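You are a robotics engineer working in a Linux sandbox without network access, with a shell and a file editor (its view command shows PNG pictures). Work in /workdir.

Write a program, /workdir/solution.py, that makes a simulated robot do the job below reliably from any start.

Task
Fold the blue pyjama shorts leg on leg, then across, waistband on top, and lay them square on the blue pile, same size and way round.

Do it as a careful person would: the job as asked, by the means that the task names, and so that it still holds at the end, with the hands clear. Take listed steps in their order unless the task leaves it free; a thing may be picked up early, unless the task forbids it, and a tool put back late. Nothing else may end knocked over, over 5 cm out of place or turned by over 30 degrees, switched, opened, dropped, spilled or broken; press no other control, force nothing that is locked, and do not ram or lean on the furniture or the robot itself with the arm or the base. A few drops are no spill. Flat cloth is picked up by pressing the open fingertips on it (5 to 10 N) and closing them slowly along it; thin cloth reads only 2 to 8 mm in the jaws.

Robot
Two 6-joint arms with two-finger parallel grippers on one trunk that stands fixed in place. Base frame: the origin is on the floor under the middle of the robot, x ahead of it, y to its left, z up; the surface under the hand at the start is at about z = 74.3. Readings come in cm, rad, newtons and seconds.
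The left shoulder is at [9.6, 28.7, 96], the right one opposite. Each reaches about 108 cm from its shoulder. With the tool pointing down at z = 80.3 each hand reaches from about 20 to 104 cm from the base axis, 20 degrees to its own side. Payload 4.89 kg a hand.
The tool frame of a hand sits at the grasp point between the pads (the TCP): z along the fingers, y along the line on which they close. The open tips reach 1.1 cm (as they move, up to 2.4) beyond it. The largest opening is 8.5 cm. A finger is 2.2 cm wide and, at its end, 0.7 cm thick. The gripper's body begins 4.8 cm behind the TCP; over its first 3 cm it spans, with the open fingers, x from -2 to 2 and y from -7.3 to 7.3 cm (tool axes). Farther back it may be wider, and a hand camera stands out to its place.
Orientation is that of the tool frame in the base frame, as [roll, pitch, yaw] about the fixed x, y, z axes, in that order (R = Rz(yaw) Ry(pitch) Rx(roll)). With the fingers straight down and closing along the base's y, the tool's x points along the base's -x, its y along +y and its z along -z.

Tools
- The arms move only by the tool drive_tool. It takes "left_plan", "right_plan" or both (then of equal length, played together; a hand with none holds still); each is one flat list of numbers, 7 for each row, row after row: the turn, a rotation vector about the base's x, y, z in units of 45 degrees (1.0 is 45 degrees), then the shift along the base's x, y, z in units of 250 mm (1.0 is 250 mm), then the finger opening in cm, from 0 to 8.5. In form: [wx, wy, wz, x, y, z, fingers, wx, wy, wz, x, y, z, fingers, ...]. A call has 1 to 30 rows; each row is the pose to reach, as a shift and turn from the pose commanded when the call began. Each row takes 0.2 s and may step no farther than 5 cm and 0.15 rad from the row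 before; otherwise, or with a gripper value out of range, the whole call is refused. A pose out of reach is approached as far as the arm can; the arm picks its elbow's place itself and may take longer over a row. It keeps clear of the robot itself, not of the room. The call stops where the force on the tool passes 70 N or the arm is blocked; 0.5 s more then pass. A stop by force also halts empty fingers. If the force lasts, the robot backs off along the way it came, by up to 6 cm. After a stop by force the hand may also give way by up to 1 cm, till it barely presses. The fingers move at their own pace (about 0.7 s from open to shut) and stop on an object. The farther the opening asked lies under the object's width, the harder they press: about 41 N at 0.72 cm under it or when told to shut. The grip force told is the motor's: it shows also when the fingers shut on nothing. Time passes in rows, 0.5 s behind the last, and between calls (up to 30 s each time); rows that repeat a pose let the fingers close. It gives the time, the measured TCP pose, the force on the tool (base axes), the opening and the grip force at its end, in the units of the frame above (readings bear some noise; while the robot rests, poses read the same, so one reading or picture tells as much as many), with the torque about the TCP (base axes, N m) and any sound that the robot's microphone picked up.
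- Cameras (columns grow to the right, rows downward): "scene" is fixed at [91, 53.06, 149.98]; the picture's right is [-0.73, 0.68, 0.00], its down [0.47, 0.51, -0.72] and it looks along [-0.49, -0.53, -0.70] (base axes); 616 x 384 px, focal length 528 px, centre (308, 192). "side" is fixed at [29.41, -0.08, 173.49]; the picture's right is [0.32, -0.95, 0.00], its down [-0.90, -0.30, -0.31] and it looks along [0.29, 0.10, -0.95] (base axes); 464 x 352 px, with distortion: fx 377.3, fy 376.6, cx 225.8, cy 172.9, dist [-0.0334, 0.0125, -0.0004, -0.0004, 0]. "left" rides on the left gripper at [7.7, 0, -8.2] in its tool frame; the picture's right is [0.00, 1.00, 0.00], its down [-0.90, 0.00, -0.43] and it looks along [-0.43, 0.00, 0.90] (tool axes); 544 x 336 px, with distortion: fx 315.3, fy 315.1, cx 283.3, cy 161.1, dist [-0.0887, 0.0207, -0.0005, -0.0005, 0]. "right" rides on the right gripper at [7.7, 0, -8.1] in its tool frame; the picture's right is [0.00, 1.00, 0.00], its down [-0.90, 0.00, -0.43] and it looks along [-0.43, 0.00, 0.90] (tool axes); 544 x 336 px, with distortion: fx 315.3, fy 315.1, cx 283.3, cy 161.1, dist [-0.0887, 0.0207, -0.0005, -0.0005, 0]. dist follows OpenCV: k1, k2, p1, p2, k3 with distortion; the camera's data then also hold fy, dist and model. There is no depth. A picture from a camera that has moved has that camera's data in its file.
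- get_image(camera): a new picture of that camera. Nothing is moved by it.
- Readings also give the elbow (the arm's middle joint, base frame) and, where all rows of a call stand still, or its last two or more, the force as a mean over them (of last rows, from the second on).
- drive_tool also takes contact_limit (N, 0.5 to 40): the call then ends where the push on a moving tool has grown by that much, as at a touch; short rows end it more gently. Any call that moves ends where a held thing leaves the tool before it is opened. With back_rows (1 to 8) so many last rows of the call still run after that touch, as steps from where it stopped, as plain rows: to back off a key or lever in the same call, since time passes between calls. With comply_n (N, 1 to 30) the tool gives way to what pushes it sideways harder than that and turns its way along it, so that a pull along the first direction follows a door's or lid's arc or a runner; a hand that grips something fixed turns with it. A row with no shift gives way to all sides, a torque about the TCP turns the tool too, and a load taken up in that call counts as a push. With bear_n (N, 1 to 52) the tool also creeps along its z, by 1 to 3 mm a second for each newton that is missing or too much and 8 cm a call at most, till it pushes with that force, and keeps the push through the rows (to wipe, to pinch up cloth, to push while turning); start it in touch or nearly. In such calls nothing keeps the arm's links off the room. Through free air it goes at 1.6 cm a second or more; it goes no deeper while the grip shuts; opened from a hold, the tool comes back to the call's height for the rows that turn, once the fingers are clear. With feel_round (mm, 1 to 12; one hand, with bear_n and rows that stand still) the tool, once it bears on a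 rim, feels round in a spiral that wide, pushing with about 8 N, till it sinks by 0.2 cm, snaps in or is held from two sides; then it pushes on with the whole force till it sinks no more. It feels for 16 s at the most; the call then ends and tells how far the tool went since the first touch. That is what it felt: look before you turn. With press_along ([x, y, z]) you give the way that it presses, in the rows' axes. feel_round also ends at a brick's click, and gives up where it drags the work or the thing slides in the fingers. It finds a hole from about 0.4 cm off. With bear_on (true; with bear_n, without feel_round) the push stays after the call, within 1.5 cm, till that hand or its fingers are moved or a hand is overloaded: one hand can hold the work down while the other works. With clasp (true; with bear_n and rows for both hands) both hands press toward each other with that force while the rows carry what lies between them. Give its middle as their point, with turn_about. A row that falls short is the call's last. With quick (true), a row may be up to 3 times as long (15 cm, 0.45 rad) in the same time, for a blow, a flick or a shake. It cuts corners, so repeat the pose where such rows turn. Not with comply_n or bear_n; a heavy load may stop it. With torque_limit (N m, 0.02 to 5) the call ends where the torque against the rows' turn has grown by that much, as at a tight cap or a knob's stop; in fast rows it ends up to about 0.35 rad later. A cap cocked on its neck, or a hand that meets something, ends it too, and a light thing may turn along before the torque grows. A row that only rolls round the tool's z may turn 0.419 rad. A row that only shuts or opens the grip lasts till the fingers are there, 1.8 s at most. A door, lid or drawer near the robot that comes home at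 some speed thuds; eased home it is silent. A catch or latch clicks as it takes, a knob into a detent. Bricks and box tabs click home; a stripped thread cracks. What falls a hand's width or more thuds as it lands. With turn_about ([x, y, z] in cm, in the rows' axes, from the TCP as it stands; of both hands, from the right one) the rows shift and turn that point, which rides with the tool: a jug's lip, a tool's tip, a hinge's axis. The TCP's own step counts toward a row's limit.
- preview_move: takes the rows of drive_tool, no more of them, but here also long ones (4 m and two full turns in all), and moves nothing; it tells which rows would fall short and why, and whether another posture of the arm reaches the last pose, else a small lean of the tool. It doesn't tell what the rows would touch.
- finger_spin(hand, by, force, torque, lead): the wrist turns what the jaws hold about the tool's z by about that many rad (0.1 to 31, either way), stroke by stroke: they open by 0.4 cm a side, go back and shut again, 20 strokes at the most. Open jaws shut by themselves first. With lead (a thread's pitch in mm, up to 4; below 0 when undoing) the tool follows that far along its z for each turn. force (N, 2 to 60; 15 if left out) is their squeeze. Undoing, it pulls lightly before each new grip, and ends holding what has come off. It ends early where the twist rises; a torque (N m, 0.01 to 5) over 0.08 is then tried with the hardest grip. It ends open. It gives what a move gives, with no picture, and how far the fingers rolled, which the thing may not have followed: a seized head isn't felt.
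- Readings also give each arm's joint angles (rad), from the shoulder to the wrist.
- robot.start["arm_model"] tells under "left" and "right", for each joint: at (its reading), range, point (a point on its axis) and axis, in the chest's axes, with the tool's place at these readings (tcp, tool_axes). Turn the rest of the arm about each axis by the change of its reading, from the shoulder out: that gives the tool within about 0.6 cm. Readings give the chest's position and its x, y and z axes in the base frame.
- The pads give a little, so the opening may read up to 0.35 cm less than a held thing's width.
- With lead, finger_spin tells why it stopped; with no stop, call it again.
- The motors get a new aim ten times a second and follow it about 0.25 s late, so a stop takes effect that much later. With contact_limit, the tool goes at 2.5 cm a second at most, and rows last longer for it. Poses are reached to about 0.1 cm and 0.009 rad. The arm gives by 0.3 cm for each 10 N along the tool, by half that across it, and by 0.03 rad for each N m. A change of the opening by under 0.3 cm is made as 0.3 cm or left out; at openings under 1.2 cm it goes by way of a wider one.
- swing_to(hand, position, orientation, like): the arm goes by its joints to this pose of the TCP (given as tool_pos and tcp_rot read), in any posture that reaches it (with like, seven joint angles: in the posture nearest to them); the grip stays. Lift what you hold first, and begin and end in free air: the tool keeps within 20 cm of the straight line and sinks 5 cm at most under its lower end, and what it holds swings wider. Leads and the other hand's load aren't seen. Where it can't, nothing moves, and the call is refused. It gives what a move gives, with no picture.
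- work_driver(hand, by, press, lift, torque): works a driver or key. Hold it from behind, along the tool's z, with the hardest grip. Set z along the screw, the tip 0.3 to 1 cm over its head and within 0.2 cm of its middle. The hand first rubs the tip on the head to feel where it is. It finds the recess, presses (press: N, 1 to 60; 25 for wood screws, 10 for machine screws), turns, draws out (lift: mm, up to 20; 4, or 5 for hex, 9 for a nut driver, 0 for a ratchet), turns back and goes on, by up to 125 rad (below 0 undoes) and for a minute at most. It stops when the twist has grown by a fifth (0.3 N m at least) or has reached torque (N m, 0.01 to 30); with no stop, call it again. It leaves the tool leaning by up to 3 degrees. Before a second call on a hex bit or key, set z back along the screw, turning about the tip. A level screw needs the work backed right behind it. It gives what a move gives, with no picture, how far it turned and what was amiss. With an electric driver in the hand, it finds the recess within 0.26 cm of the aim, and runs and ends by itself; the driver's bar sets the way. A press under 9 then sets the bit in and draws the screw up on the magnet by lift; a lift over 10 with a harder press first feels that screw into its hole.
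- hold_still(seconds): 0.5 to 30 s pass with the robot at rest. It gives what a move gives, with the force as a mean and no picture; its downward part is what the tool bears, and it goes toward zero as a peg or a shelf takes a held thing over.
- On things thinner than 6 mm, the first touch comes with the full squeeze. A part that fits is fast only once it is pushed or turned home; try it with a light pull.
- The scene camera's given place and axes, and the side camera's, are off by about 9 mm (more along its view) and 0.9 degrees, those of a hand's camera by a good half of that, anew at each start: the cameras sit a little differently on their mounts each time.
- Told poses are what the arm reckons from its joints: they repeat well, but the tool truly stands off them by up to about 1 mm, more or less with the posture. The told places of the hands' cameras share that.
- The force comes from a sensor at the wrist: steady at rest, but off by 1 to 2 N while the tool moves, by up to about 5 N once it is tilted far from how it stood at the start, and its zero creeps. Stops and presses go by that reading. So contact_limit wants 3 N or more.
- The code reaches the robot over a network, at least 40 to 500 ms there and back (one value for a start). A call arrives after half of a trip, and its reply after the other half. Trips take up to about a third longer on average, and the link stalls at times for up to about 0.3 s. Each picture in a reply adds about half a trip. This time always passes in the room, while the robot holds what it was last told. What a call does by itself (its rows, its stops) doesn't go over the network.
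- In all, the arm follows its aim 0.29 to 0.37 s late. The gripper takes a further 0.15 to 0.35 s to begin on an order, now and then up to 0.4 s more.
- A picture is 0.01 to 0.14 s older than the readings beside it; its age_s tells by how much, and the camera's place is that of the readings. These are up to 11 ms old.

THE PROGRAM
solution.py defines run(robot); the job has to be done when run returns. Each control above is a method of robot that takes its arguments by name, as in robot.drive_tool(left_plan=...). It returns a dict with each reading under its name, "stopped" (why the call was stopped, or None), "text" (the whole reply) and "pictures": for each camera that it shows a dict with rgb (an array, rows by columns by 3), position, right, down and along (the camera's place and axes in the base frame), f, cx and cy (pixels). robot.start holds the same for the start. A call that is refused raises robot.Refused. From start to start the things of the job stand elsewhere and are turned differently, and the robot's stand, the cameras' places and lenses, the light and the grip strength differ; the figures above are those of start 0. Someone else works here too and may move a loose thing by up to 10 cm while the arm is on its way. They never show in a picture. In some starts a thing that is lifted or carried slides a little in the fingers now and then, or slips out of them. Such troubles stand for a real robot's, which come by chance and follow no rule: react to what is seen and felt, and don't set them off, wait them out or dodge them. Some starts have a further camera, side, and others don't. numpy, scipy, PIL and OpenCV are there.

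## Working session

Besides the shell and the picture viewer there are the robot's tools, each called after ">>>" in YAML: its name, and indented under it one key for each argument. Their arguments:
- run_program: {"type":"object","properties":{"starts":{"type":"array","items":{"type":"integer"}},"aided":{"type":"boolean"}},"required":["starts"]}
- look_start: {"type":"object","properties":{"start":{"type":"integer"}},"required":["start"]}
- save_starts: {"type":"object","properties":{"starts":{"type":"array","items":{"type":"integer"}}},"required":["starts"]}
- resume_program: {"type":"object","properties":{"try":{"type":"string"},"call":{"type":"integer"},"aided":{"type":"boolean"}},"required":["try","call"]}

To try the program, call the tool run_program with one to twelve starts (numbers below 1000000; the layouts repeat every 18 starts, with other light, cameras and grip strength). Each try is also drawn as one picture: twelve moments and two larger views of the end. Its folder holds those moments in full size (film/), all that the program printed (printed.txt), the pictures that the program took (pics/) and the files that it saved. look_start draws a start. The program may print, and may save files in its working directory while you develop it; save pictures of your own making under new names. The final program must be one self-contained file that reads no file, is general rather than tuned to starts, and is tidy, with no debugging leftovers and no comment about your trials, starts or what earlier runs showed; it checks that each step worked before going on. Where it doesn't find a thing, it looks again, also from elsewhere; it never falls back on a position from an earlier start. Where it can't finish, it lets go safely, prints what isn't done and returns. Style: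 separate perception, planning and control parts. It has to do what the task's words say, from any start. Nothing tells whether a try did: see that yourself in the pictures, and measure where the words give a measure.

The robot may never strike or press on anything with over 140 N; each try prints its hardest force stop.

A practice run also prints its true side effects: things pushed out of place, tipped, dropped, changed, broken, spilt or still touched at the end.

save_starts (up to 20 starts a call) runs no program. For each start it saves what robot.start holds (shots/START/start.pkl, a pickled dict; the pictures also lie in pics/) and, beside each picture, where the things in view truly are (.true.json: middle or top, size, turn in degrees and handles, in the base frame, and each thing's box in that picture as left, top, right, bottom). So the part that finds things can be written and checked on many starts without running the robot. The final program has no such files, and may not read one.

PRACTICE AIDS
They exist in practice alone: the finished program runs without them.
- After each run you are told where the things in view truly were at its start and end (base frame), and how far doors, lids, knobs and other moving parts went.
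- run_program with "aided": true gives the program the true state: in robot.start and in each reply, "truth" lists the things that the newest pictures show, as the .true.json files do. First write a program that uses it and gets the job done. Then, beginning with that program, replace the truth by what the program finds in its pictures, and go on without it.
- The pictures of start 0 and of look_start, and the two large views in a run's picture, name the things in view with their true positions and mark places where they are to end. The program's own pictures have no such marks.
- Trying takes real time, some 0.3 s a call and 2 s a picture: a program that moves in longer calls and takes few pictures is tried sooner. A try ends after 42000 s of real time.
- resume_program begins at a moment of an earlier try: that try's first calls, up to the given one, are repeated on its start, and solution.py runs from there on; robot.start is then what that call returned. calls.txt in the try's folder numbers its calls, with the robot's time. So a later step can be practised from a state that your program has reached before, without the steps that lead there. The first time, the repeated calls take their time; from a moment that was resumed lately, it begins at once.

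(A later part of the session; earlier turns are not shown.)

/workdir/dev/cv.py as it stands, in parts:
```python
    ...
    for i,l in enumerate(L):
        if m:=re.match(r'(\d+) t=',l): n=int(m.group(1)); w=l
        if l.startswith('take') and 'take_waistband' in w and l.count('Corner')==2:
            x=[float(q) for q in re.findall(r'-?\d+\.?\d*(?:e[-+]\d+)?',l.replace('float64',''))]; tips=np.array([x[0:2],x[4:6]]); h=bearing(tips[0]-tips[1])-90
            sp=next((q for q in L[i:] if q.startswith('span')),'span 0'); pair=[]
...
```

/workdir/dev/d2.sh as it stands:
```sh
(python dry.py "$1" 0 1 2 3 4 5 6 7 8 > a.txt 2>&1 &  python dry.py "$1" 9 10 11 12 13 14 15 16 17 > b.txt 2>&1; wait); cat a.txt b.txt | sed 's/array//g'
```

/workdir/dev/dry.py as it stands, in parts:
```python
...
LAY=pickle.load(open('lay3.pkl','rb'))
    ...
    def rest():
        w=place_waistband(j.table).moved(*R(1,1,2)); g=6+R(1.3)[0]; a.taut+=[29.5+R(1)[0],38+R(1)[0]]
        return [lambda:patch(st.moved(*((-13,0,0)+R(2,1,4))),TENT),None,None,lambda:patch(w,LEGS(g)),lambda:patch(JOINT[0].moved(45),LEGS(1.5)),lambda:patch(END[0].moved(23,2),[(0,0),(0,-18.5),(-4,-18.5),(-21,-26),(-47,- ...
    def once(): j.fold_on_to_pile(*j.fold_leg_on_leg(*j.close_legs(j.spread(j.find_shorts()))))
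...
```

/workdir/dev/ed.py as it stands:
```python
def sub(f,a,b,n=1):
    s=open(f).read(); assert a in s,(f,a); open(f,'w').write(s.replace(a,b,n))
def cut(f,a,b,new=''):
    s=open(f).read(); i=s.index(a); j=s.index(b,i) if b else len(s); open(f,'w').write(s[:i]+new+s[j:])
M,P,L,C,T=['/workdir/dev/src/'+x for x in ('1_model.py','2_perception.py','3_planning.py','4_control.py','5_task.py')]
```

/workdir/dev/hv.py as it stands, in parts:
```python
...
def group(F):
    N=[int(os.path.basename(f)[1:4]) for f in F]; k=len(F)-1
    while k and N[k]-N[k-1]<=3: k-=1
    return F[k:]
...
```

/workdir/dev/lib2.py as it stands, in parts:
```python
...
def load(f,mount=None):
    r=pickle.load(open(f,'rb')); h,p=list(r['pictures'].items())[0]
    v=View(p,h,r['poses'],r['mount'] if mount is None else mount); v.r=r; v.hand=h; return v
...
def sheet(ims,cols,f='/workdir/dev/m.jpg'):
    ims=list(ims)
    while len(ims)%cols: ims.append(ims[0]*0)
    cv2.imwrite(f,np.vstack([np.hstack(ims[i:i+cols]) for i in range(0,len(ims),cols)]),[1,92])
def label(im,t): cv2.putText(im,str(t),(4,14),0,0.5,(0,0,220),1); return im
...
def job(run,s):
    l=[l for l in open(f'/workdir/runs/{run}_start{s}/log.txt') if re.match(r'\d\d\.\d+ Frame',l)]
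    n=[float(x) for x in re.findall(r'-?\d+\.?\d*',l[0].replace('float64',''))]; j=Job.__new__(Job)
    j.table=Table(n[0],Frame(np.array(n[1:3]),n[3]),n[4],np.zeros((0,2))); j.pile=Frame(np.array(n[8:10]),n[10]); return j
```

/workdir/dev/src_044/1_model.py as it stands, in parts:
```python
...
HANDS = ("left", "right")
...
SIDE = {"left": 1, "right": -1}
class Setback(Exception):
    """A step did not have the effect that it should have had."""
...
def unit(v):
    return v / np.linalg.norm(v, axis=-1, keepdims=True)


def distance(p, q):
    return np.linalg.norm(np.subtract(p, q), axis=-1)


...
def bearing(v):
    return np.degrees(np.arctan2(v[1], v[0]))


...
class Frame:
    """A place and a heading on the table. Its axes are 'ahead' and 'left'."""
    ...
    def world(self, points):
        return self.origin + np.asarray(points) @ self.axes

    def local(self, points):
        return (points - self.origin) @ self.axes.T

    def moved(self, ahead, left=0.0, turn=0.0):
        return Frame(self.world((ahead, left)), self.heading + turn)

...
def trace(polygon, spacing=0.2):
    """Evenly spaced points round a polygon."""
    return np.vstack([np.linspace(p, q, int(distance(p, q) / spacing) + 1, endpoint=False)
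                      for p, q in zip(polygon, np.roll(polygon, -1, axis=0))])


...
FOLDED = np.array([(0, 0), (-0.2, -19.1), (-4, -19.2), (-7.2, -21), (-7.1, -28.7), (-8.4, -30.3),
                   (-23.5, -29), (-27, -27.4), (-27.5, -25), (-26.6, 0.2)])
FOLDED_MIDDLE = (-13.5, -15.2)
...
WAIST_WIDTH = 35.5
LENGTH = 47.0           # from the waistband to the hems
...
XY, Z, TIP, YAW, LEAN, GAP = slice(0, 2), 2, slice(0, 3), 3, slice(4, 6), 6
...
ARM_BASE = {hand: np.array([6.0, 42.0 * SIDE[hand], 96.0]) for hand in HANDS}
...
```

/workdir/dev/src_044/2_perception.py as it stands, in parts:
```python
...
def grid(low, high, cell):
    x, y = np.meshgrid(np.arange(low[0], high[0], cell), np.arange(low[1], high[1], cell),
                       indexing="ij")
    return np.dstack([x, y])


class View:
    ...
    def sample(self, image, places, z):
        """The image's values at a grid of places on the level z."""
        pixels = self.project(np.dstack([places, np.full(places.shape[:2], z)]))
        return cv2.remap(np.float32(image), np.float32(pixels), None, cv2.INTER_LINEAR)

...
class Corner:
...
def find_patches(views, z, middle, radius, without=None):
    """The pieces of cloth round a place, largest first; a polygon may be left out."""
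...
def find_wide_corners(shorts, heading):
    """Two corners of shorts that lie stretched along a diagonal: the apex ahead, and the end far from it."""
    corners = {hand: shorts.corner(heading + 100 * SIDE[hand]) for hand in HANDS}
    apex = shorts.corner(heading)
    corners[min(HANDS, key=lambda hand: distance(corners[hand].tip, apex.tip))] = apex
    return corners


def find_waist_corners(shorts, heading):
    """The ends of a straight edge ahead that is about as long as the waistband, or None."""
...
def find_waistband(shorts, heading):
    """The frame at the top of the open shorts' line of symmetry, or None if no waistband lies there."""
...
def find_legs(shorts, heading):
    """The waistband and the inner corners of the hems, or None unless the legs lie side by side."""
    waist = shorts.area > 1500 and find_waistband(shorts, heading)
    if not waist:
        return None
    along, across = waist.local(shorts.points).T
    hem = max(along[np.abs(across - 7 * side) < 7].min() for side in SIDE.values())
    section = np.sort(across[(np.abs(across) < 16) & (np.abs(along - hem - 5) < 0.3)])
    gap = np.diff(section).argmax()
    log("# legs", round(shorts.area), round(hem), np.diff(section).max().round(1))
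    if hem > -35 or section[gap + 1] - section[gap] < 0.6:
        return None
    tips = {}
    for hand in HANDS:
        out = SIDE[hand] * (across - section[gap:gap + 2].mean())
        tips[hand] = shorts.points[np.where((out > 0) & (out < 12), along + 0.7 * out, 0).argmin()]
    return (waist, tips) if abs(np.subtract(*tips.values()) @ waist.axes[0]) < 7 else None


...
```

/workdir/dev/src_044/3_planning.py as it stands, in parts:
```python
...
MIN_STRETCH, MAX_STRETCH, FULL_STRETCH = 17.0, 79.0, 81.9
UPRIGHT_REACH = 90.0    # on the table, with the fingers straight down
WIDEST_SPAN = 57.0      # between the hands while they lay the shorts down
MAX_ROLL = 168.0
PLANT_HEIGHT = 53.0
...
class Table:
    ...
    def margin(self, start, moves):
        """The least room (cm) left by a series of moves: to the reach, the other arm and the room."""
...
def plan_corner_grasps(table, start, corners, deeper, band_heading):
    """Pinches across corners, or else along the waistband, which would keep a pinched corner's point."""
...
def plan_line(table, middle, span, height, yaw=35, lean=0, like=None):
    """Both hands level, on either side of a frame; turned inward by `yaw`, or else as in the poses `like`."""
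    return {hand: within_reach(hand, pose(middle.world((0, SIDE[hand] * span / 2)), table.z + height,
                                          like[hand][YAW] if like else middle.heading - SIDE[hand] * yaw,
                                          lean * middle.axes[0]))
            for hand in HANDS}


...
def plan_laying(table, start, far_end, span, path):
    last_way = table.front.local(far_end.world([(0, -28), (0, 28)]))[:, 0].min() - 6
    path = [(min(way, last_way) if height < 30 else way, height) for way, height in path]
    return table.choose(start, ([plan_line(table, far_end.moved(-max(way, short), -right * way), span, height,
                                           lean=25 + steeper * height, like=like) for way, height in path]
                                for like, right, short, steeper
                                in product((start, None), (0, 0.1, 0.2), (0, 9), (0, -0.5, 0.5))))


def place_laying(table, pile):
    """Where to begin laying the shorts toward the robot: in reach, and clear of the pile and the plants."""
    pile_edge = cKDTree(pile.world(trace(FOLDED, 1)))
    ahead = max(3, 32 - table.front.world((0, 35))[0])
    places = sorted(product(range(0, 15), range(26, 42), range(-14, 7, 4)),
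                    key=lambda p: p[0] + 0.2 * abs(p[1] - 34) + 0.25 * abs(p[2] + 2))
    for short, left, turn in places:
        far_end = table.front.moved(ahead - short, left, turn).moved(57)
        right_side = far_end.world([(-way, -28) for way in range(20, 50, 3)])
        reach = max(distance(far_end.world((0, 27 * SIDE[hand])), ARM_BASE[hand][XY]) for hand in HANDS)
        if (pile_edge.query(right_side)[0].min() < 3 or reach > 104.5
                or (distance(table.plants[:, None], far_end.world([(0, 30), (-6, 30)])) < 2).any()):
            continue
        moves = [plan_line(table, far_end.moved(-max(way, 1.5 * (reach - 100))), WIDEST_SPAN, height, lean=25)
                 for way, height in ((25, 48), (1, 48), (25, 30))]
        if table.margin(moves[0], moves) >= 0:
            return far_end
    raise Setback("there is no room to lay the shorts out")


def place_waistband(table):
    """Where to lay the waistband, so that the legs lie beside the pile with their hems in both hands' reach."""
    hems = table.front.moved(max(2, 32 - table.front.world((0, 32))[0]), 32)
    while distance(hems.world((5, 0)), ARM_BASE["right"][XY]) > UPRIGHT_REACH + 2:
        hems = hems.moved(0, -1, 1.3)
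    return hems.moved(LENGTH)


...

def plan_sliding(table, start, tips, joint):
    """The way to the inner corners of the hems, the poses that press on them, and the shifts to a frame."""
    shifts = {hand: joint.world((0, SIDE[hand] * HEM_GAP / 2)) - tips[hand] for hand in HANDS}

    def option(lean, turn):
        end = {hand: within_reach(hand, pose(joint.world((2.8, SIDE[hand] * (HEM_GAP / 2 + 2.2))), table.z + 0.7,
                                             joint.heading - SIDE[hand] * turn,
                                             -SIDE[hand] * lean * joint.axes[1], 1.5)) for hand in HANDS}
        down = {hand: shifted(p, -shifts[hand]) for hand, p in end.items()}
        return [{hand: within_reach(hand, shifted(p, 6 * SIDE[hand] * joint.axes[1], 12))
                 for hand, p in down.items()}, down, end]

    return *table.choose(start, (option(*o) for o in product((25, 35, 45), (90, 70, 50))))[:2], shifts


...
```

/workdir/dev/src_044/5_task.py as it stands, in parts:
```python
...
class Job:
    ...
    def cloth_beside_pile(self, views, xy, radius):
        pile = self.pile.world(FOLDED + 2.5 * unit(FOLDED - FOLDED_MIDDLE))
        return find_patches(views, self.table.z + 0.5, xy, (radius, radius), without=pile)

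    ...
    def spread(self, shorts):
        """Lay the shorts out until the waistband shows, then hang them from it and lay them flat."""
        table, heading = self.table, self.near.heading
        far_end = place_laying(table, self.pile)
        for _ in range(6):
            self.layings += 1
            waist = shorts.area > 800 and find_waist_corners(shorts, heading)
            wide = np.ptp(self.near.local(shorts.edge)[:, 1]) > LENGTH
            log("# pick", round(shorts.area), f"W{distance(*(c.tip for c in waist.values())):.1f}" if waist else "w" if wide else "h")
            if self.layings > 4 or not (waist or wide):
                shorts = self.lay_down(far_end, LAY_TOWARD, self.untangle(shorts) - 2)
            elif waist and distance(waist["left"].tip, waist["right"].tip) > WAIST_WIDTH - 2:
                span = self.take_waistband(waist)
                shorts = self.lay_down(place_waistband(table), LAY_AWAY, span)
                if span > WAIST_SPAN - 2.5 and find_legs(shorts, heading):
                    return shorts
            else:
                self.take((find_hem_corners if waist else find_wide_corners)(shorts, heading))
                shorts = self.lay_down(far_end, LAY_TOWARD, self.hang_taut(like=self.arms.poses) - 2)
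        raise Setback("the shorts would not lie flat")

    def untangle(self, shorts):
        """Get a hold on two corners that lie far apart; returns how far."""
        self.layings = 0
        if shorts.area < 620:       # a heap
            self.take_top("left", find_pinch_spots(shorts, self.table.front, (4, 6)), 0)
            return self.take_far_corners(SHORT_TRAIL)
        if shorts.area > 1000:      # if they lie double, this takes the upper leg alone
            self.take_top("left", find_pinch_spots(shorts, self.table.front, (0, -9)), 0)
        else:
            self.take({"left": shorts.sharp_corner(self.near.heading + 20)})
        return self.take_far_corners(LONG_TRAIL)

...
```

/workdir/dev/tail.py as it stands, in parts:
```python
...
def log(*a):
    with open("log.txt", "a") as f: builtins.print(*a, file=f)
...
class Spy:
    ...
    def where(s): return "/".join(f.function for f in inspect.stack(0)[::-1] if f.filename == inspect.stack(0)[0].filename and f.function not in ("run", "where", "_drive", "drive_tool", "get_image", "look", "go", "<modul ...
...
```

View /workdir/dev/m.jpg

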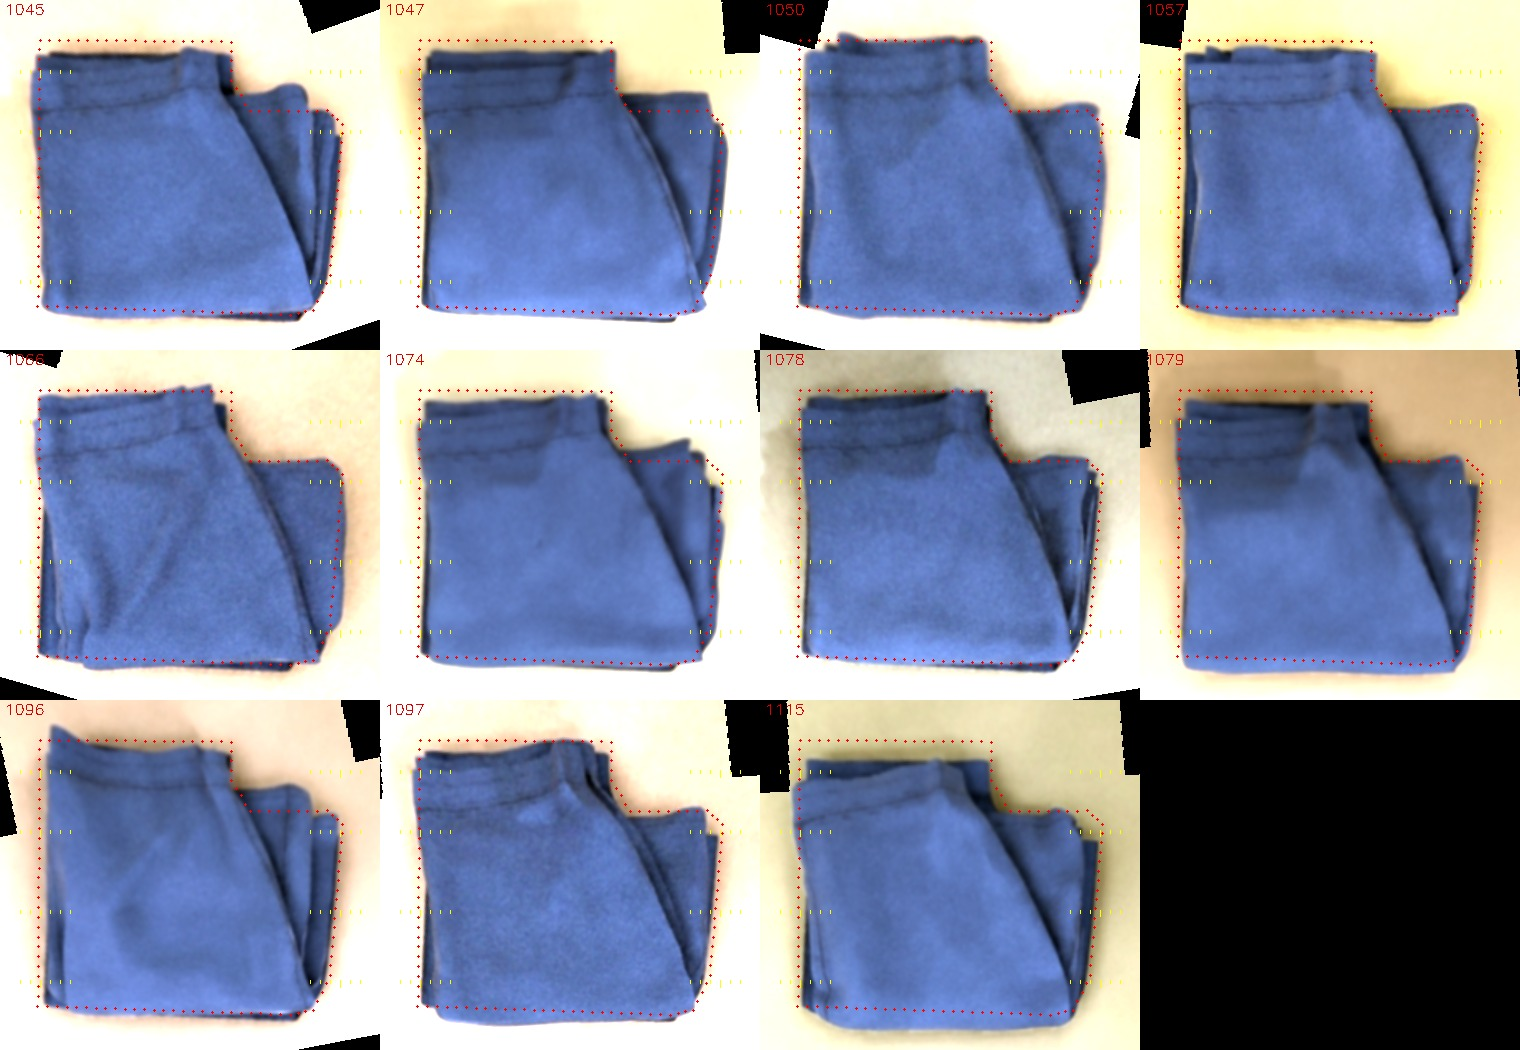

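```bash
cd /workdir/dev; cat > t30.py <<'E'
from dry import *
import lib2
for s in (1114,1096):
  j=job('044',s); k=[k for k in LAY if k%18==16][0]; j.table.plants=LAY[k][4]; seen=set()
  L=open(f'/workdir/runs/044_start{s}/log.txt').read().split('\n')
  for i,l in enumerate(L):
    if 'no room' in l and l.startswith('# !!'):
        n=[int(m.group(1)) for q in L[:i] if (m:=re.match(r'(\d+) t=',q))][-1]
        print(s,n,L[i-1][:230])
        v=load(glob.glob(f'/workdir/runs/044_start{s}/r{n+1:03d}_*')[0])
        if L[i-1].startswith('# pick'):
            p=j.cloth_beside_pile([v],v.eye[:2],70)[0]; w=find_waist_corners(p,j.table.front.heading)
        else:
            x=[float(q) for q in re.findall(r'-?\d+\.?\d*(?:e[-+]\d+)?',L[i-1].replace('float64',''))]; w={'left':Corner(np.array(x[:2]),*x[2:4]),'right':Corner(np.array(x[4:6]),*x[6:8])}
        if not w: print(find_wide_corners(p,j.table.front.heading)); continue
        try: plan_corner_grasps(j.table,v.r['poses'],w,0,bearing(w['left'].tip-w['right'].tip)-90); print('   ok?')
        except Setback: print('   ',w['left'].tip,w['right'].tip,WHY[0])
E
python t30.py; python gv.py 044 1114 6
```

```text
1114 83 take {'left': Corner(tip=array([78.56, 67.03]), inward=np.float64(-140.73380376600807), angle=103.51437498696875), 'right': Corner(tip=array([81.27, 32.52]), inward=np.float64(156.14370535614393), angle=105.29691034959798)}
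    [78.56 67.03] [81.27 32.52] m-1.6 apart 19.6@4/5 knuck-knuck str 63-64.9 70-79.9 roll 25 6 low -1.1
1114 97 take {'left': Corner(tip=array([78.64, 67.03]), inward=np.float64(-141.16390689167724), angle=101.98648753328655), 'right': Corner(tip=array([81.38, 32.4 ]), inward=np.float64(154.1194857597742), angle=104.02367080486282)}
    [78.64 67.03] [81.38 32.4 ] m-1.6 apart 19.7@4/5 knuck-knuck str 63-64.8 70-79.8 roll 25 6 low -1.1
1114 111 take {'left': Corner(tip=array([78.56, 66.95]), inward=np.float64(-141.00213750616786), angle=104.78761453170391), 'right': Corner(tip=array([81.26, 32.25]), inward=np.float64(152.46089800328411), angle=103.76902289591578)}
    [78.56 66.95] [81.26 32.25] m-1.6 apart 19.8@4/5 knuck-knuck str 63-64.8 70-79.7 roll 25 6 low -1.1
1114 125 take {'left': Corner(tip=array([78.57, 67.07]), inward=np.float64(-140.51942863685252), angle=103.1324031235482), 'right': Corner(tip=array([81.45, 32.55]), inward=np.float64(156.18961633410436), angle=104.27831871380985)}
    [78.57 67.07] [81.45 32.55] m-1.6 apart 19.6@4/5 knuck-knuck str 63-64.8 70-80.0 roll 25 6 low -1.1
1114 147 147 t=234 trail:do/new/spread/new/untangle/new/take_far_corners/new/take_trailing_end/see/look_down/travel/move n=9 | r [ 53.07  27.01 103.11] F[-0.2  0.3 -1.4] w8.52 g0.1 
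    [147. 234.] [ 27.01 103.11] none
1114 231 take {'left': Corner(tip=array([77.01, 66.59]), inward=np.float64(-139.69697476117426), angle=106.44282593985962), 'right': Corner(tip=array([79.57, 33.92]), inward=np.float64(144.43016728303883), angle=126.30536283772817)}
    [77.01 66.59] [79.57 33.92] m-1.6 apart 17.9@4/5 knuck-knuck str 61-63.2 70-79.8 roll 25 7 low -1.1
1114 241 take {'left': Corner(tip=array([77.12, 66.65]), inward=np.float64(-139.10465195111777), angle=105.29691034959798), 'right': Corner(tip=array([79.7, 34.1]), inward=np.float64(146.42919767309797), angle=127.70592633693684)}
    [77.12 66.65] [79.7 34.1] m-1.6 apart 19.7@6/7 knuck-knuck str 62-63.3 69-79.4 roll 26 8 low -1.1
1114 251 take {'left': Corner(tip=array([77.09, 66.55]), inward=np.float64(-140.28306568572066), angle=105.67888221301853), 'right': Corner(tip=array([79.6 , 33.97]), inward=np.float64(144.1456035728628), angle=127.96057424588389)}
    [77.09 66.55] [79.6  33.97] m-1.6 apart 17.8@4/5 knuck-knuck str 62-63.3 70-79.9 roll 25 7 low -1.1
1114 261 take {'left': Corner(tip=array([77.1 , 66.52]), inward=np.float64(-140.66523751392174), angle=104.91493848617743), 'right': Corner(tip=array([79.67, 34.01]), inward=np.float64(145.15575275984997), angle=126.68733470114873)}
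    [77.1  66.52] [79.67 34.01] m-1.6 apart 17.7@4/5 knuck-knuck str 62-63.2 70-80.0 roll 25 7 low -1.1
1114 280 280 t=490 trail:do/new/spread/new/untangle/new/take_far_corners/new/take_trailing_end/see/look_down/travel/move n=9 | r [ 53.08  26.94 103.03] F[-1.5  0.   0.2] w8.47 g0.0 
    [280. 490.] [ 26.94 103.03] none
1114 339 take {'left': Corner(tip=array([46.47, 76.21]), inward=np.float64(-51.59902879297903), angle=117.77465788800257), 'right': Corner(tip=array([75.44, 38.56]), inward=np.float64(156.5649609350723), angle=97.40282517223997)}
   ok?
1096 204 take {'left': Corner(tip=array([79.87, 62.47]), inward=np.float64(-128.8087756091279), angle=112.93634761800897), 'right': Corner(tip=array([84.63, 29.35]), inward=np.float64(173.9459264718996), angle=86.58028904199108)}
    [79.87 62.47] [84.63 29.35] m-1.6 apart 18.5@6/7 knuck-knuck str 63-65.0 69-79.4 roll 19 13 low -1.1
1096 218 take {'left': Corner(tip=array([79.86, 62.52]), inward=np.float64(-128.34466646334704), angle=113.44564343590302), 'right': Corner(tip=array([84.54, 29.23]), inward=np.float64(173.0113297754324), angle=87.08958485988515)}
    [79.86 62.52] [84.54 29.23] m-1.6 apart 18.7@6/7 knuck-knuck str 63-65.0 69-79.2 roll 19 13 low -1.1
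1096 232 take {'left': Corner(tip=array([79.87, 62.57]), inward=np.float64(-128.2661164785966), angle=111.40846016432675), 'right': Corner(tip=array([84.53, 29.23]), inward=np.float64(172.31115592823858), angle=87.98085254119975)}
    [79.87 62.57] [84.53 29.23] m-1.6 apart 18.7@6/7 knuck-knuck str 63-65.0 69-79.2 roll 19 13 low -1.1
```

View /workdir/dev/m.jpg

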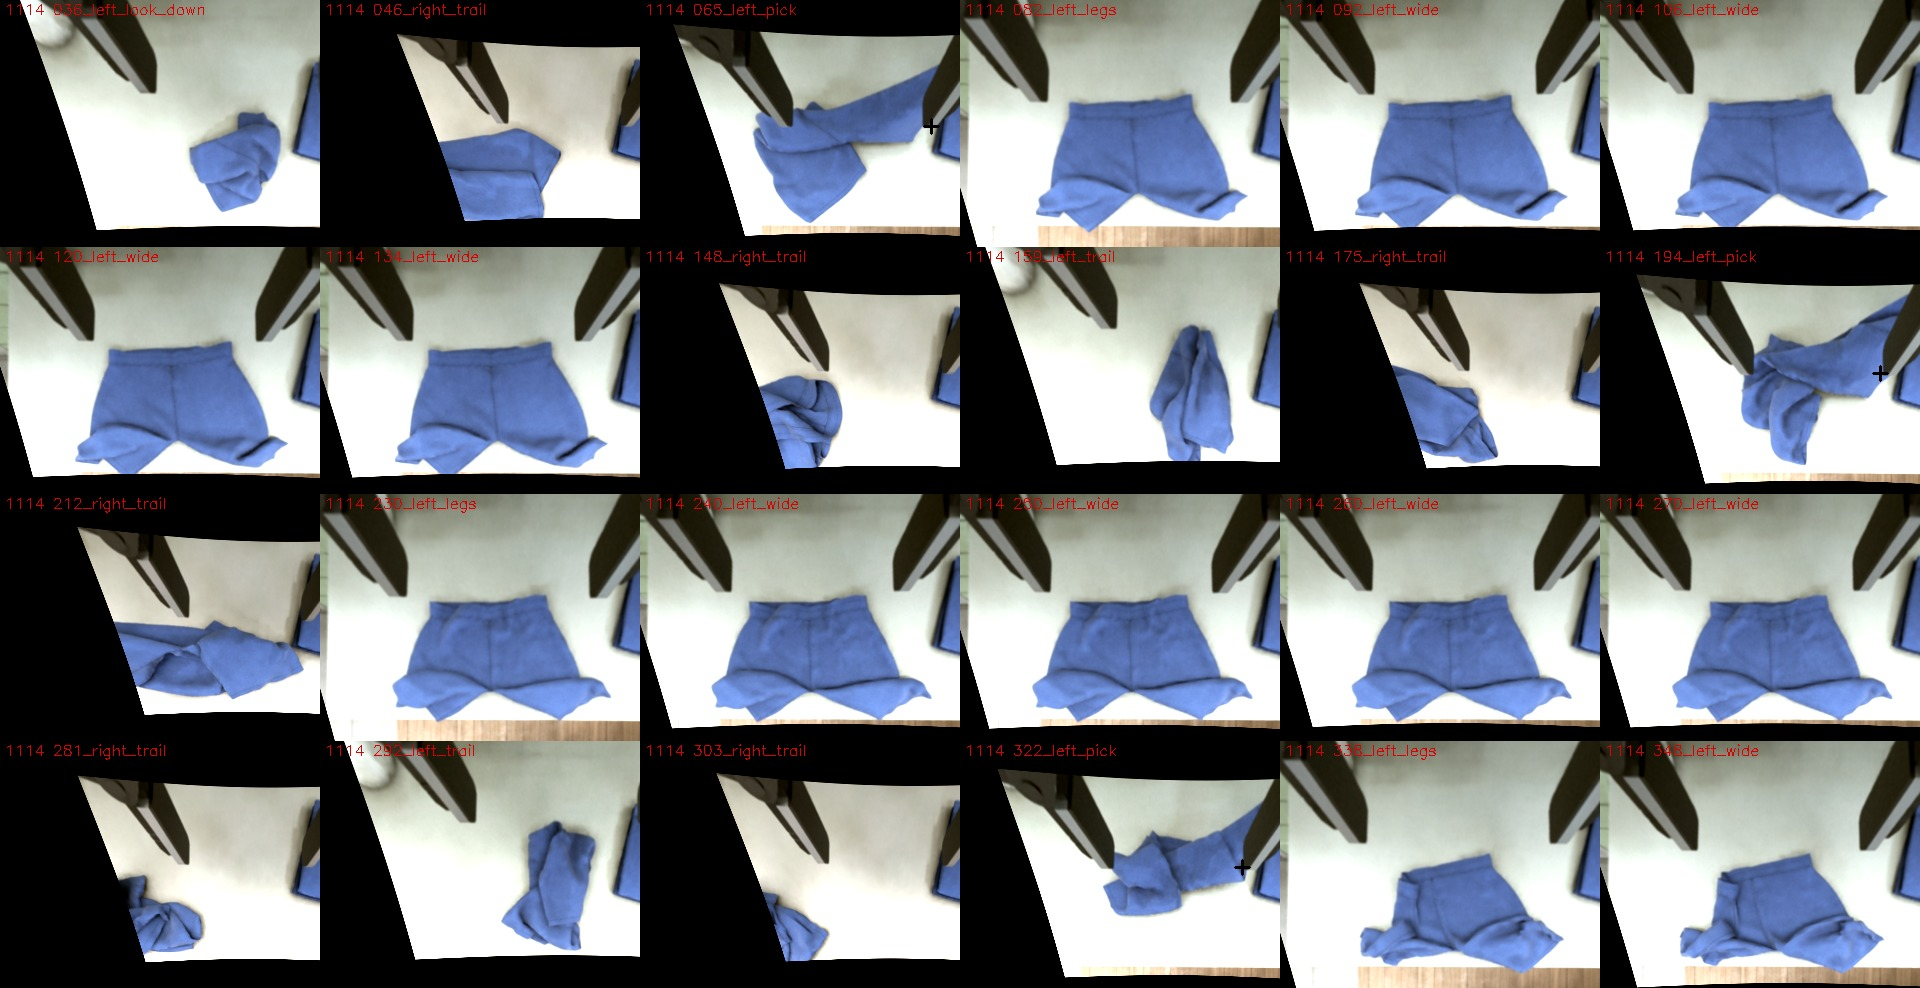

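```bash
cd /workdir/dev
cat > lv.py <<'E'
# lv.py runs cols [starts]: legs before/after each slide, with tips
from lib2 import *
import lib2; lib2.log=lambda *a:None
ims=[]; cell=.2
for run in sys.argv[1].split(','):
  for d in sorted(glob.glob(f'/workdir/runs/{run}_*')):
    s=d.split('start')[1]
    if sys.argv[3:] and s not in sys.argv[3].split(','): continue
    j=job(run,s); n=0; last=None
    for l in open(d+'/log.txt'):
        if m:=re.match(r'(\d+) t=',l): n=int(m.group(1))
        if l.startswith('# legs') and n!=last:
            last=n; V=[]; k=n+1
            while F:=glob.glob(d+f'/r{k:03d}_left*'): V.insert(0,load(F[0])); k-=2
            v=V[0]; p=j.cloth_beside_pile(V,v.eye[:2],70)[0]; W=find_waistband(p,j.table.front.heading); g=find_legs(p,j.table.front.heading)
            if not W: continue
            hi=np.array((-20,19)); P=W.world(grid((-51,-19),hi,cell))
            im=v.sample(v.rgb,P,j.table.z+.5)/np.median(v.rgb[v.cloth>0],0); o=np.ascontiguousarray(np.clip(np.where(im>0,(1+(im-1)*1.3),0)*(.35,.45,.7)*255,0,255).astype(np.uint8)[::-1,::-1,::-1])
            if g:
                for t in g[1].values(): cv2.circle(o,tuple(int(x) for x in ((hi-W.local(t))/cell)[::-1]),2,(0,0,255),-1)
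            ims.append(label(o,f'{s} {n}'))
sheet(ims,int(sys.argv[2]))
E
python lv.py 043,044 10
```

```text
(no output)
```

View /workdir/dev/m.jpg

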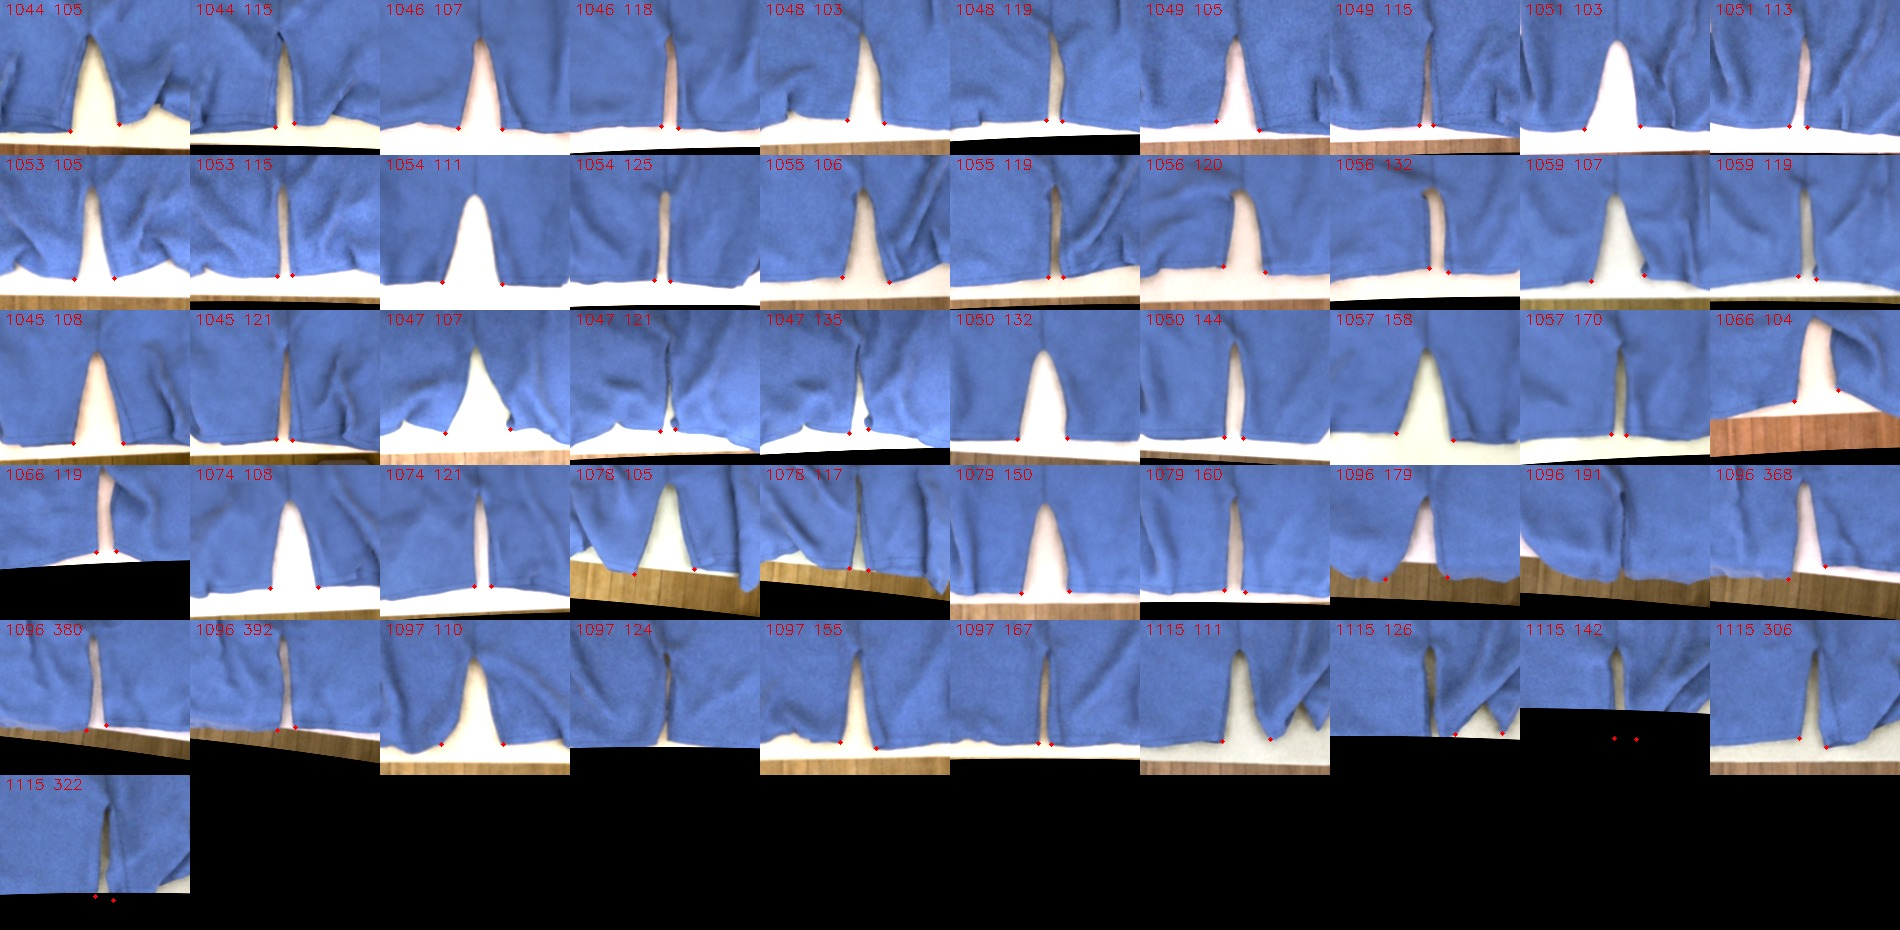

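```bash
cd /workdir/dev; cat > t31.py <<'E'
from dry import *
import lib2; lib2.log=lambda *a:None
for d in sorted(glob.glob('/workdir/runs/044_*')):
    s=int(d.split('start')[1]); j=job('044',s); k=[k for k in LAY if k%18==s%18][0]; j.table.plants=LAY[k][4]; F=j.table.front
    n=0; G=[]
    for l in open(d+'/log.txt'):
        if m:=re.match(r'(\d+) t=',l): n=int(m.group(1))
        if (l.startswith('# pick') and 'W' in l and not G) or (l.startswith('# legs') and len(G)==1):
            V=[]; k=n+1
            while f:=glob.glob(d+f'/r{k:03d}_left*'): V.insert(0,load(f[0])); k-=2
            G.append(find_patches(V,j.table.z+.5,V[0].eye[:2],(70,70),without=j.pile.world(FOLDED+2.5*unit(FOLDED-FOLDED_MIDDLE)))[0])
    o=[]
    for p,fe,ways in zip(G,(place_laying(j.table,j.pile),place_waistband(j.table)),((15,25,35,45),(5,15,25,35,42))):
        e=fe.local(p.edge); w=find_waist_corners(p,F.heading)
        o+=[F.local(fe.origin).round(),round(fe.heading-F.heading),'W',fe.local(w['right'].tip).round(),f"r{distance(w['right'].tip,ARM_BASE['right'][:2]):.0f}",[round(-e[abs(e[:,0]+y)<5,1].min()) for y in ways],'near',round(F.local(p.edge)[:,0].min()),'|']
    print(s,s%18,*o)
E
python t31.py
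```

```text
1045 1 [59. 26.] -10 W [-12.   1.] r93 [4, 12, 18, 24] near -2 | [49. 32.] 0 W [  0. -17.] r85 [20, 23, 25, 26, 26] near 0 |
1047 3 [60. 32.] -2 W [-12. -16.] r92 [18, 23, 26, 28] near 1 | [49. 32.] 0 W [ -1. -18.] r91 [20, 24, 24, 26, 26] near 0 |
1050 6 [60. 31.] -2 W [-13. -17.] r89 [18, 23, 26, 28] near 0 | [49. 32.] 0 W [  1. -17.] r91 [21, 23, 24, 23, 23] near 2 |
1057 13 [65. 31.] -2 W [-14. -17.] r78 [18, 23, 25, 27] near 4 | [55. 32.] 0 W [  0. -17.] r83 [21, 23, 23, 24, 25] near 9 |
1066 4 [52. 30.] -2 W [-11. -15.] r100 [18, 24, 26, 32] near 1 | [49. 32.] 0 W [ -6. -16.] r102 [19, 26, 28, 28, 28] near -3 |
1074 12 [57. 27.] -10 W [-12. -18.] r96 [19, 24, 26, 28] near -2 | [49. 32.] 0 W [ -1. -18.] r103 [22, 24, 25, 26, 26] near 1 |
1078 16 [48. 36.] 2 W [-15. -26.] r93 [26, 28, 36, 36] near 0 | [49. 32.] 8 W [ -6. -16.] r105 [16, 22, 23, 23, 21] near -2 |
1079 17 [56. 36.] 2 W [-10. -17.] r97 [21, 25, 28, 29] near -1 | [49. 32.] 0 W [ -0. -17.] r98 [21, 24, 24, 23, 24] near 2 |
1096 16 [49. 35.] 2 W [-13. -17.] r101 [18, 23, 31, 32] near -2 | [49. 32.] 8 W [ -8. -16.] r104 [17, 20, 22, 23, 24] near -4 |
1097 17 [56. 36.] 2 W [-10. -17.] r97 [21, 25, 27, 29] near 0 | [49. 32.] 0 W [ -0. -18.] r98 [22, 25, 27, 28, 28] near 1 |
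1114 16 [49. 35.] 2 W [-10. -16.] r104 [19, 24, 30, 31] near -1 |
1115 17 [56. 36.] 2 W [-14. -15.] r95 [17, 23, 27, 29] near -3 | [49. 32.] 0 W [  3. -16.] r101 [21, 25, 25, 24, 20] near 2 |
```

```bash
cd /workdir/dev; python - <<'E'
from ed import *
sub(L,'''UPRIGHT_REACH = 90.0    # on the table, with the fingers straight down
''','''UPRIGHT_REACH = 90.0    # on the table, with the fingers straight down
LEANT_REACH = 104.0     # with them leant as far as a pinch allows
''')
sub(L,"(0, 9), (0, -0.5, 0.5))))","(0, 5, 9), (0, -0.5, 0.5))))")
cut(L,"def place_laying","def plan_sliding",'''def crowding(pile, line):
    """By how much a line on the table comes closer to the pile than it should."""
    outline = np.float32(pile.world(FOLDED))
    return max(0, *(3 + cv2.pointPolygonTest(outline, tuple(point), True) for point in trace(line, 3)))


def overreach(place, limit):
    """By how much a place is too far for the right hand, which has the longer way."""
    return max(0, distance(place, ARM_BASE["right"][XY]) - limit)


def place_laying(table, pile):
    """Where to begin laying the shorts toward the robot: in reach, and clear of the pile and the plants."""
    ahead = max(3, 32 - table.front.world((0, 35))[0])
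    options = []
    for short, left, turn in product(range(0, 15), range(24, 42), range(-14, 7, 4)):
        far_end = table.front.moved(ahead - short, left, turn).moved(57)
        right_side = far_end.world([(-10, -18), (-30, -26), (-40, -30), (-50, -30)])
        cost = short + 0.2 * abs(left - 34) + 0.25 * abs(turn + 2)
        options.append((cost + 3 * crowding(pile, right_side) + 2 * overreach(right_side[0], LEANT_REACH - 6), far_end))
    for _, far_end in sorted(options, key=lambda option: option[0]):
        if (distance(table.plants[:, None], far_end.world([(0, 30), (-6, 30)])) > 2).all():
            moves = [plan_line(table, far_end.moved(-way), WIDEST_SPAN, height, lean=25)
                     for way, height in ((25, 50), (4, 50), (25, 30))]
            if table.margin(moves[0], moves) >= 0:
                return far_end
    raise Setback("there is no room to lay the shorts out")


def place_waistband(table, pile):
    """Where to lay the waistband, so that the shorts lie beside the pile with both ends in reach."""
    ahead = max(2, 32 - table.front.world((0, 32))[0])
    options = []
    for left, turn in product(range(26, 36), range(-10, 11)):
        waist = table.front.moved(ahead, left, turn).moved(LENGTH)
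        right_side = waist.world([(0, -18), (-12, -24), (-LENGTH, -27)])
        cost = 0.1 * abs(left - 32) + 0.1 * abs(turn) + 2 * crowding(pile, right_side)
        options.append((cost + overreach(right_side[0], LEANT_REACH - 1)
                        + overreach(waist.world((-LENGTH - 6, 0)), UPRIGHT_REACH), waist))
    return min(options, key=lambda option: option[0])[1]


def place_joint(waist, tips):
    """Where the inner corners of the hems are to meet: half way, or as far left as the right hand reaches."""
    for share in np.linspace(0.5, 0, 6):
        place = tips["right"] + share * (tips["left"] - tips["right"])
        joint = Frame(place, bearing(waist.origin - place))
        if not overreach(joint.world((-8, 0)), UPRIGHT_REACH):
            break
    return joint


''')
sub(T,"place_waistband(table)","place_waistband(table, self.pile)")
sub(T,'''            elif waist and distance(waist["left"].tip, waist["right"].tip) > WAIST_WIDTH - 2:
''','''            elif (waist and distance(waist["left"].tip, waist["right"].tip) > WAIST_WIDTH - 1.5
                  and not overreach(waist["right"].tip, LEANT_REACH)):
''')
sub(T,"        if shorts.area > 1000:      # if they lie double, this takes the upper leg alone","        if 1000 < shorts.area < 1400:       # if they lie double, this takes the upper leg alone")
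cut(P,"    gap = np.diff(section).argmax()","    return (waist, tips) if",'''    slits = (section[1:] + section[:-1])[np.diff(section) > 0.6] / 2
    log("# legs", round(shorts.area), round(hem), np.diff(section).max().round(1))
    if hem > -35 or len(slits) == 0:
        return None
    slit, tips = min(slits, key=abs), {}
    for hand in HANDS:
        out = SIDE[hand] * (across - slit)
        tip = np.where((out > 0) & (out < 12), along + 0.7 * out, 0).argmin()
        seam = out[(out > 0) & (np.abs(along - along[tip] - 3) < 0.3)].min(initial=out[tip])
        tips[hand] = waist.world((along[tip], slit + SIDE[hand] * min(out[tip], seam + 1)))
''')
sub('dry.py',"place_waistband(j.table).moved(*R(1,1,2));","place_waistband(j.table,j.pile); OUT.extend(['W',f.local(w.origin).round(),round(w.heading-f.heading)]); w=w.moved(*R(1,1,2));")
sub('dry.py',"st.moved(*((-13,0,0)+R(2,1,4)))","st.moved(*((-12,0,0)+R(1.5,1,3)))")
E
time V=1 timeout 500 bash d2.sh '[0]' | cut -c1-150; python lv.py 044 10 1047,1078,1096,1097,1115
```

```text
0 0 ok [59. 24.] -10 W [50. 32.] 0 lay1 [[-13, 0, 0], [-13, 0, 0]] lay1 sli0 ('left', 0, 40) (([ 4. , -3.1]),) 223 W [50. 32.] 0 lay1 lay1 [[-13, 0, 0
1 0 ok [60. 28.] -6 W [49. 32.] 0 lay1 [[-10, 0, 0], [-10, 0, 0]] lay0 sli0 ('left', 0, 40) (([ 4. , -3.1]),) 223 W [49. 32.] 0 lay1 lay6 [[-10, 0, 0]
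2 0 ok [65. 29.] -2 W [55. 32.] 0 lay0 [[-1, 0, 0], [-1, 0, 0]] lay0 sli0 ('left', 0, 0) (([ 4. , -3.1]),) 223 W [55. 32.] 0 lay0 lay24 [[-1, 0, 0], [
3 0 ok [60. 32.] -2 W [49. 32.] 0 lay0 [[2, 0, 0], [2, 10, 0]] lay0 sli0 ('left', 0, 0) (([ 4. , -3.1]),) 224 W [49. 32.] 0 lay0 lay0 [[2, 0, 0], [2, 
4 0 ok [57. 21.] -10 W [49. 28.] -4 lay0 [[-12, 20, -4], [-12, 20, -4]] lay0 sli0 ('left', 26, 0) (([ 4. , -3.1]),) 230 W [49. 28.] -4 lay0 lay0 [[-12
5 0 ok [60. 32.] -2 W [49. 32.] 0 lay0 [[-7, 0, 0], [-7, 10, -1]] lay0 sli0 ('left', 10, 20) (([ 4. , -3.1]),) 224 W [49. 32.] 0 lay0 lay7 [[-7, 0, 0]
6 0 ok [60. 31.] -2 W [49. 32.] 0 lay0 [[-5, 0, 0], [-5, 0, 0]] lay0 sli0 ('left', 10, 0) (([-0. , -2.4]),) 225 W [49. 32.] 0 lay0 lay0 [[-5, 0, 0], [
7 0 ok [60. 28.] -6 W [51. 32.] 0 lay1 [[-11, 0, 0], [-11, 0, 0]] lay0 sli0 ('left', 0, 40) (([ 4. , -3.1]),) 222 W [51. 32.] 0 lay1 lay1 [[-11, 0, 0]
8 0 ok [60. 32.] -2 W [49. 32.] 0 lay0 [[4, 0, 0], [4, 10, 1]] lay0 sli0 ('left', 0, 0) (([ 4. , -3.1]),) 224 W [49. 32.] 0 lay0 lay0 [[4, 0, 0], [4, 
9 0 ok [60. 27.] -6 W [49. 32.] 0 lay0 [[-1, 0, 0], [-1, 0, 0]] lay0 sli0 ('left', 0, 0) (([ 4. , -3.1]),) 223 W [49. 32.] 0 lay0 lay24 [[-1, 0, 0], [
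10 0 ok [63. 25.] -10 W [54. 32.] 0 lay0 [[-8, 0, 0], [-8, 0, 0]] lay0 sli0 ('left', 0, 20) (([ 4. , -3.1]),) 223 W [54. 32.] 0 lay0 lay0 [[-8, 0, 0],
11 0 ok [59. 25.] -10 W [49. 32.] 0 lay0 [[-10, 0, 0], [-10, 10, -2]] lay0 sli0 ('left', 10, 0) (([ 4. , -3.1]),) 224 W [49. 32.] 0 lay0 lay0 [[-10, 0
12 0 ok [59. 25.] -10 W [49. 32.] 0 lay0 [[-5, 0, 0], [-5, 20, -2]] lay0 sli0 ('left', 10, 0) (([ 4. , -3.1]),) 226 W [49. 32.] 0 lay0 lay0 [[-5, 0, 0
13 0 ok [65. 32.] -2 W [55. 32.] 0 lay1 [[-4, 0, 0], [-3, 0, 0]] lay0 sli0 ('left', 0, 20) (([ 4. , -3.1]),) 222 W [55. 32.] 0 lay1 lay28 [[-4, 0, 0],
14 0 ok [61. 30.] -2 W [51. 32.] 0 lay2 [[4, 0, 0], [4, 0, 0]] lay0 sli0 ('left', 0, 0) (([ 4. , -3.1]),) 223 W [51. 32.] 0 lay2 lay2 [[4, 0, 0], [4, 
15 0 ok [60. 32.] -2 W [49. 32.] 0 lay0 [[0, 0, 0], [-1, 0, 0]] lay0 sli0 ('left', 0, 0) (([ 4. , -3.1]),) 223 W [49. 32.] 0 lay0 lay0 [[0, 0, 0], [-1
16 0 FAIL the hands do not reach both ends of the centre line [54. 20.] -14 W [49. 27.] -2 lay1 [[-16, 0, 0], [-16, 19, -6]] lay0 sli0 ['fold_leg_on_l
17 0 ok [59. 30.] -2 W [49. 32.] 0 lay0 [[-8, 20, -3], [-8, 20, -3]] lay0 sli0 ('left', 20, 20) (([-3.6, -0.2]),) 228 W [49. 32.] 0 lay0 lay6 [[-8, 20
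real	0m35.185s
user	1m6.993s
sys	0m0.259s
```

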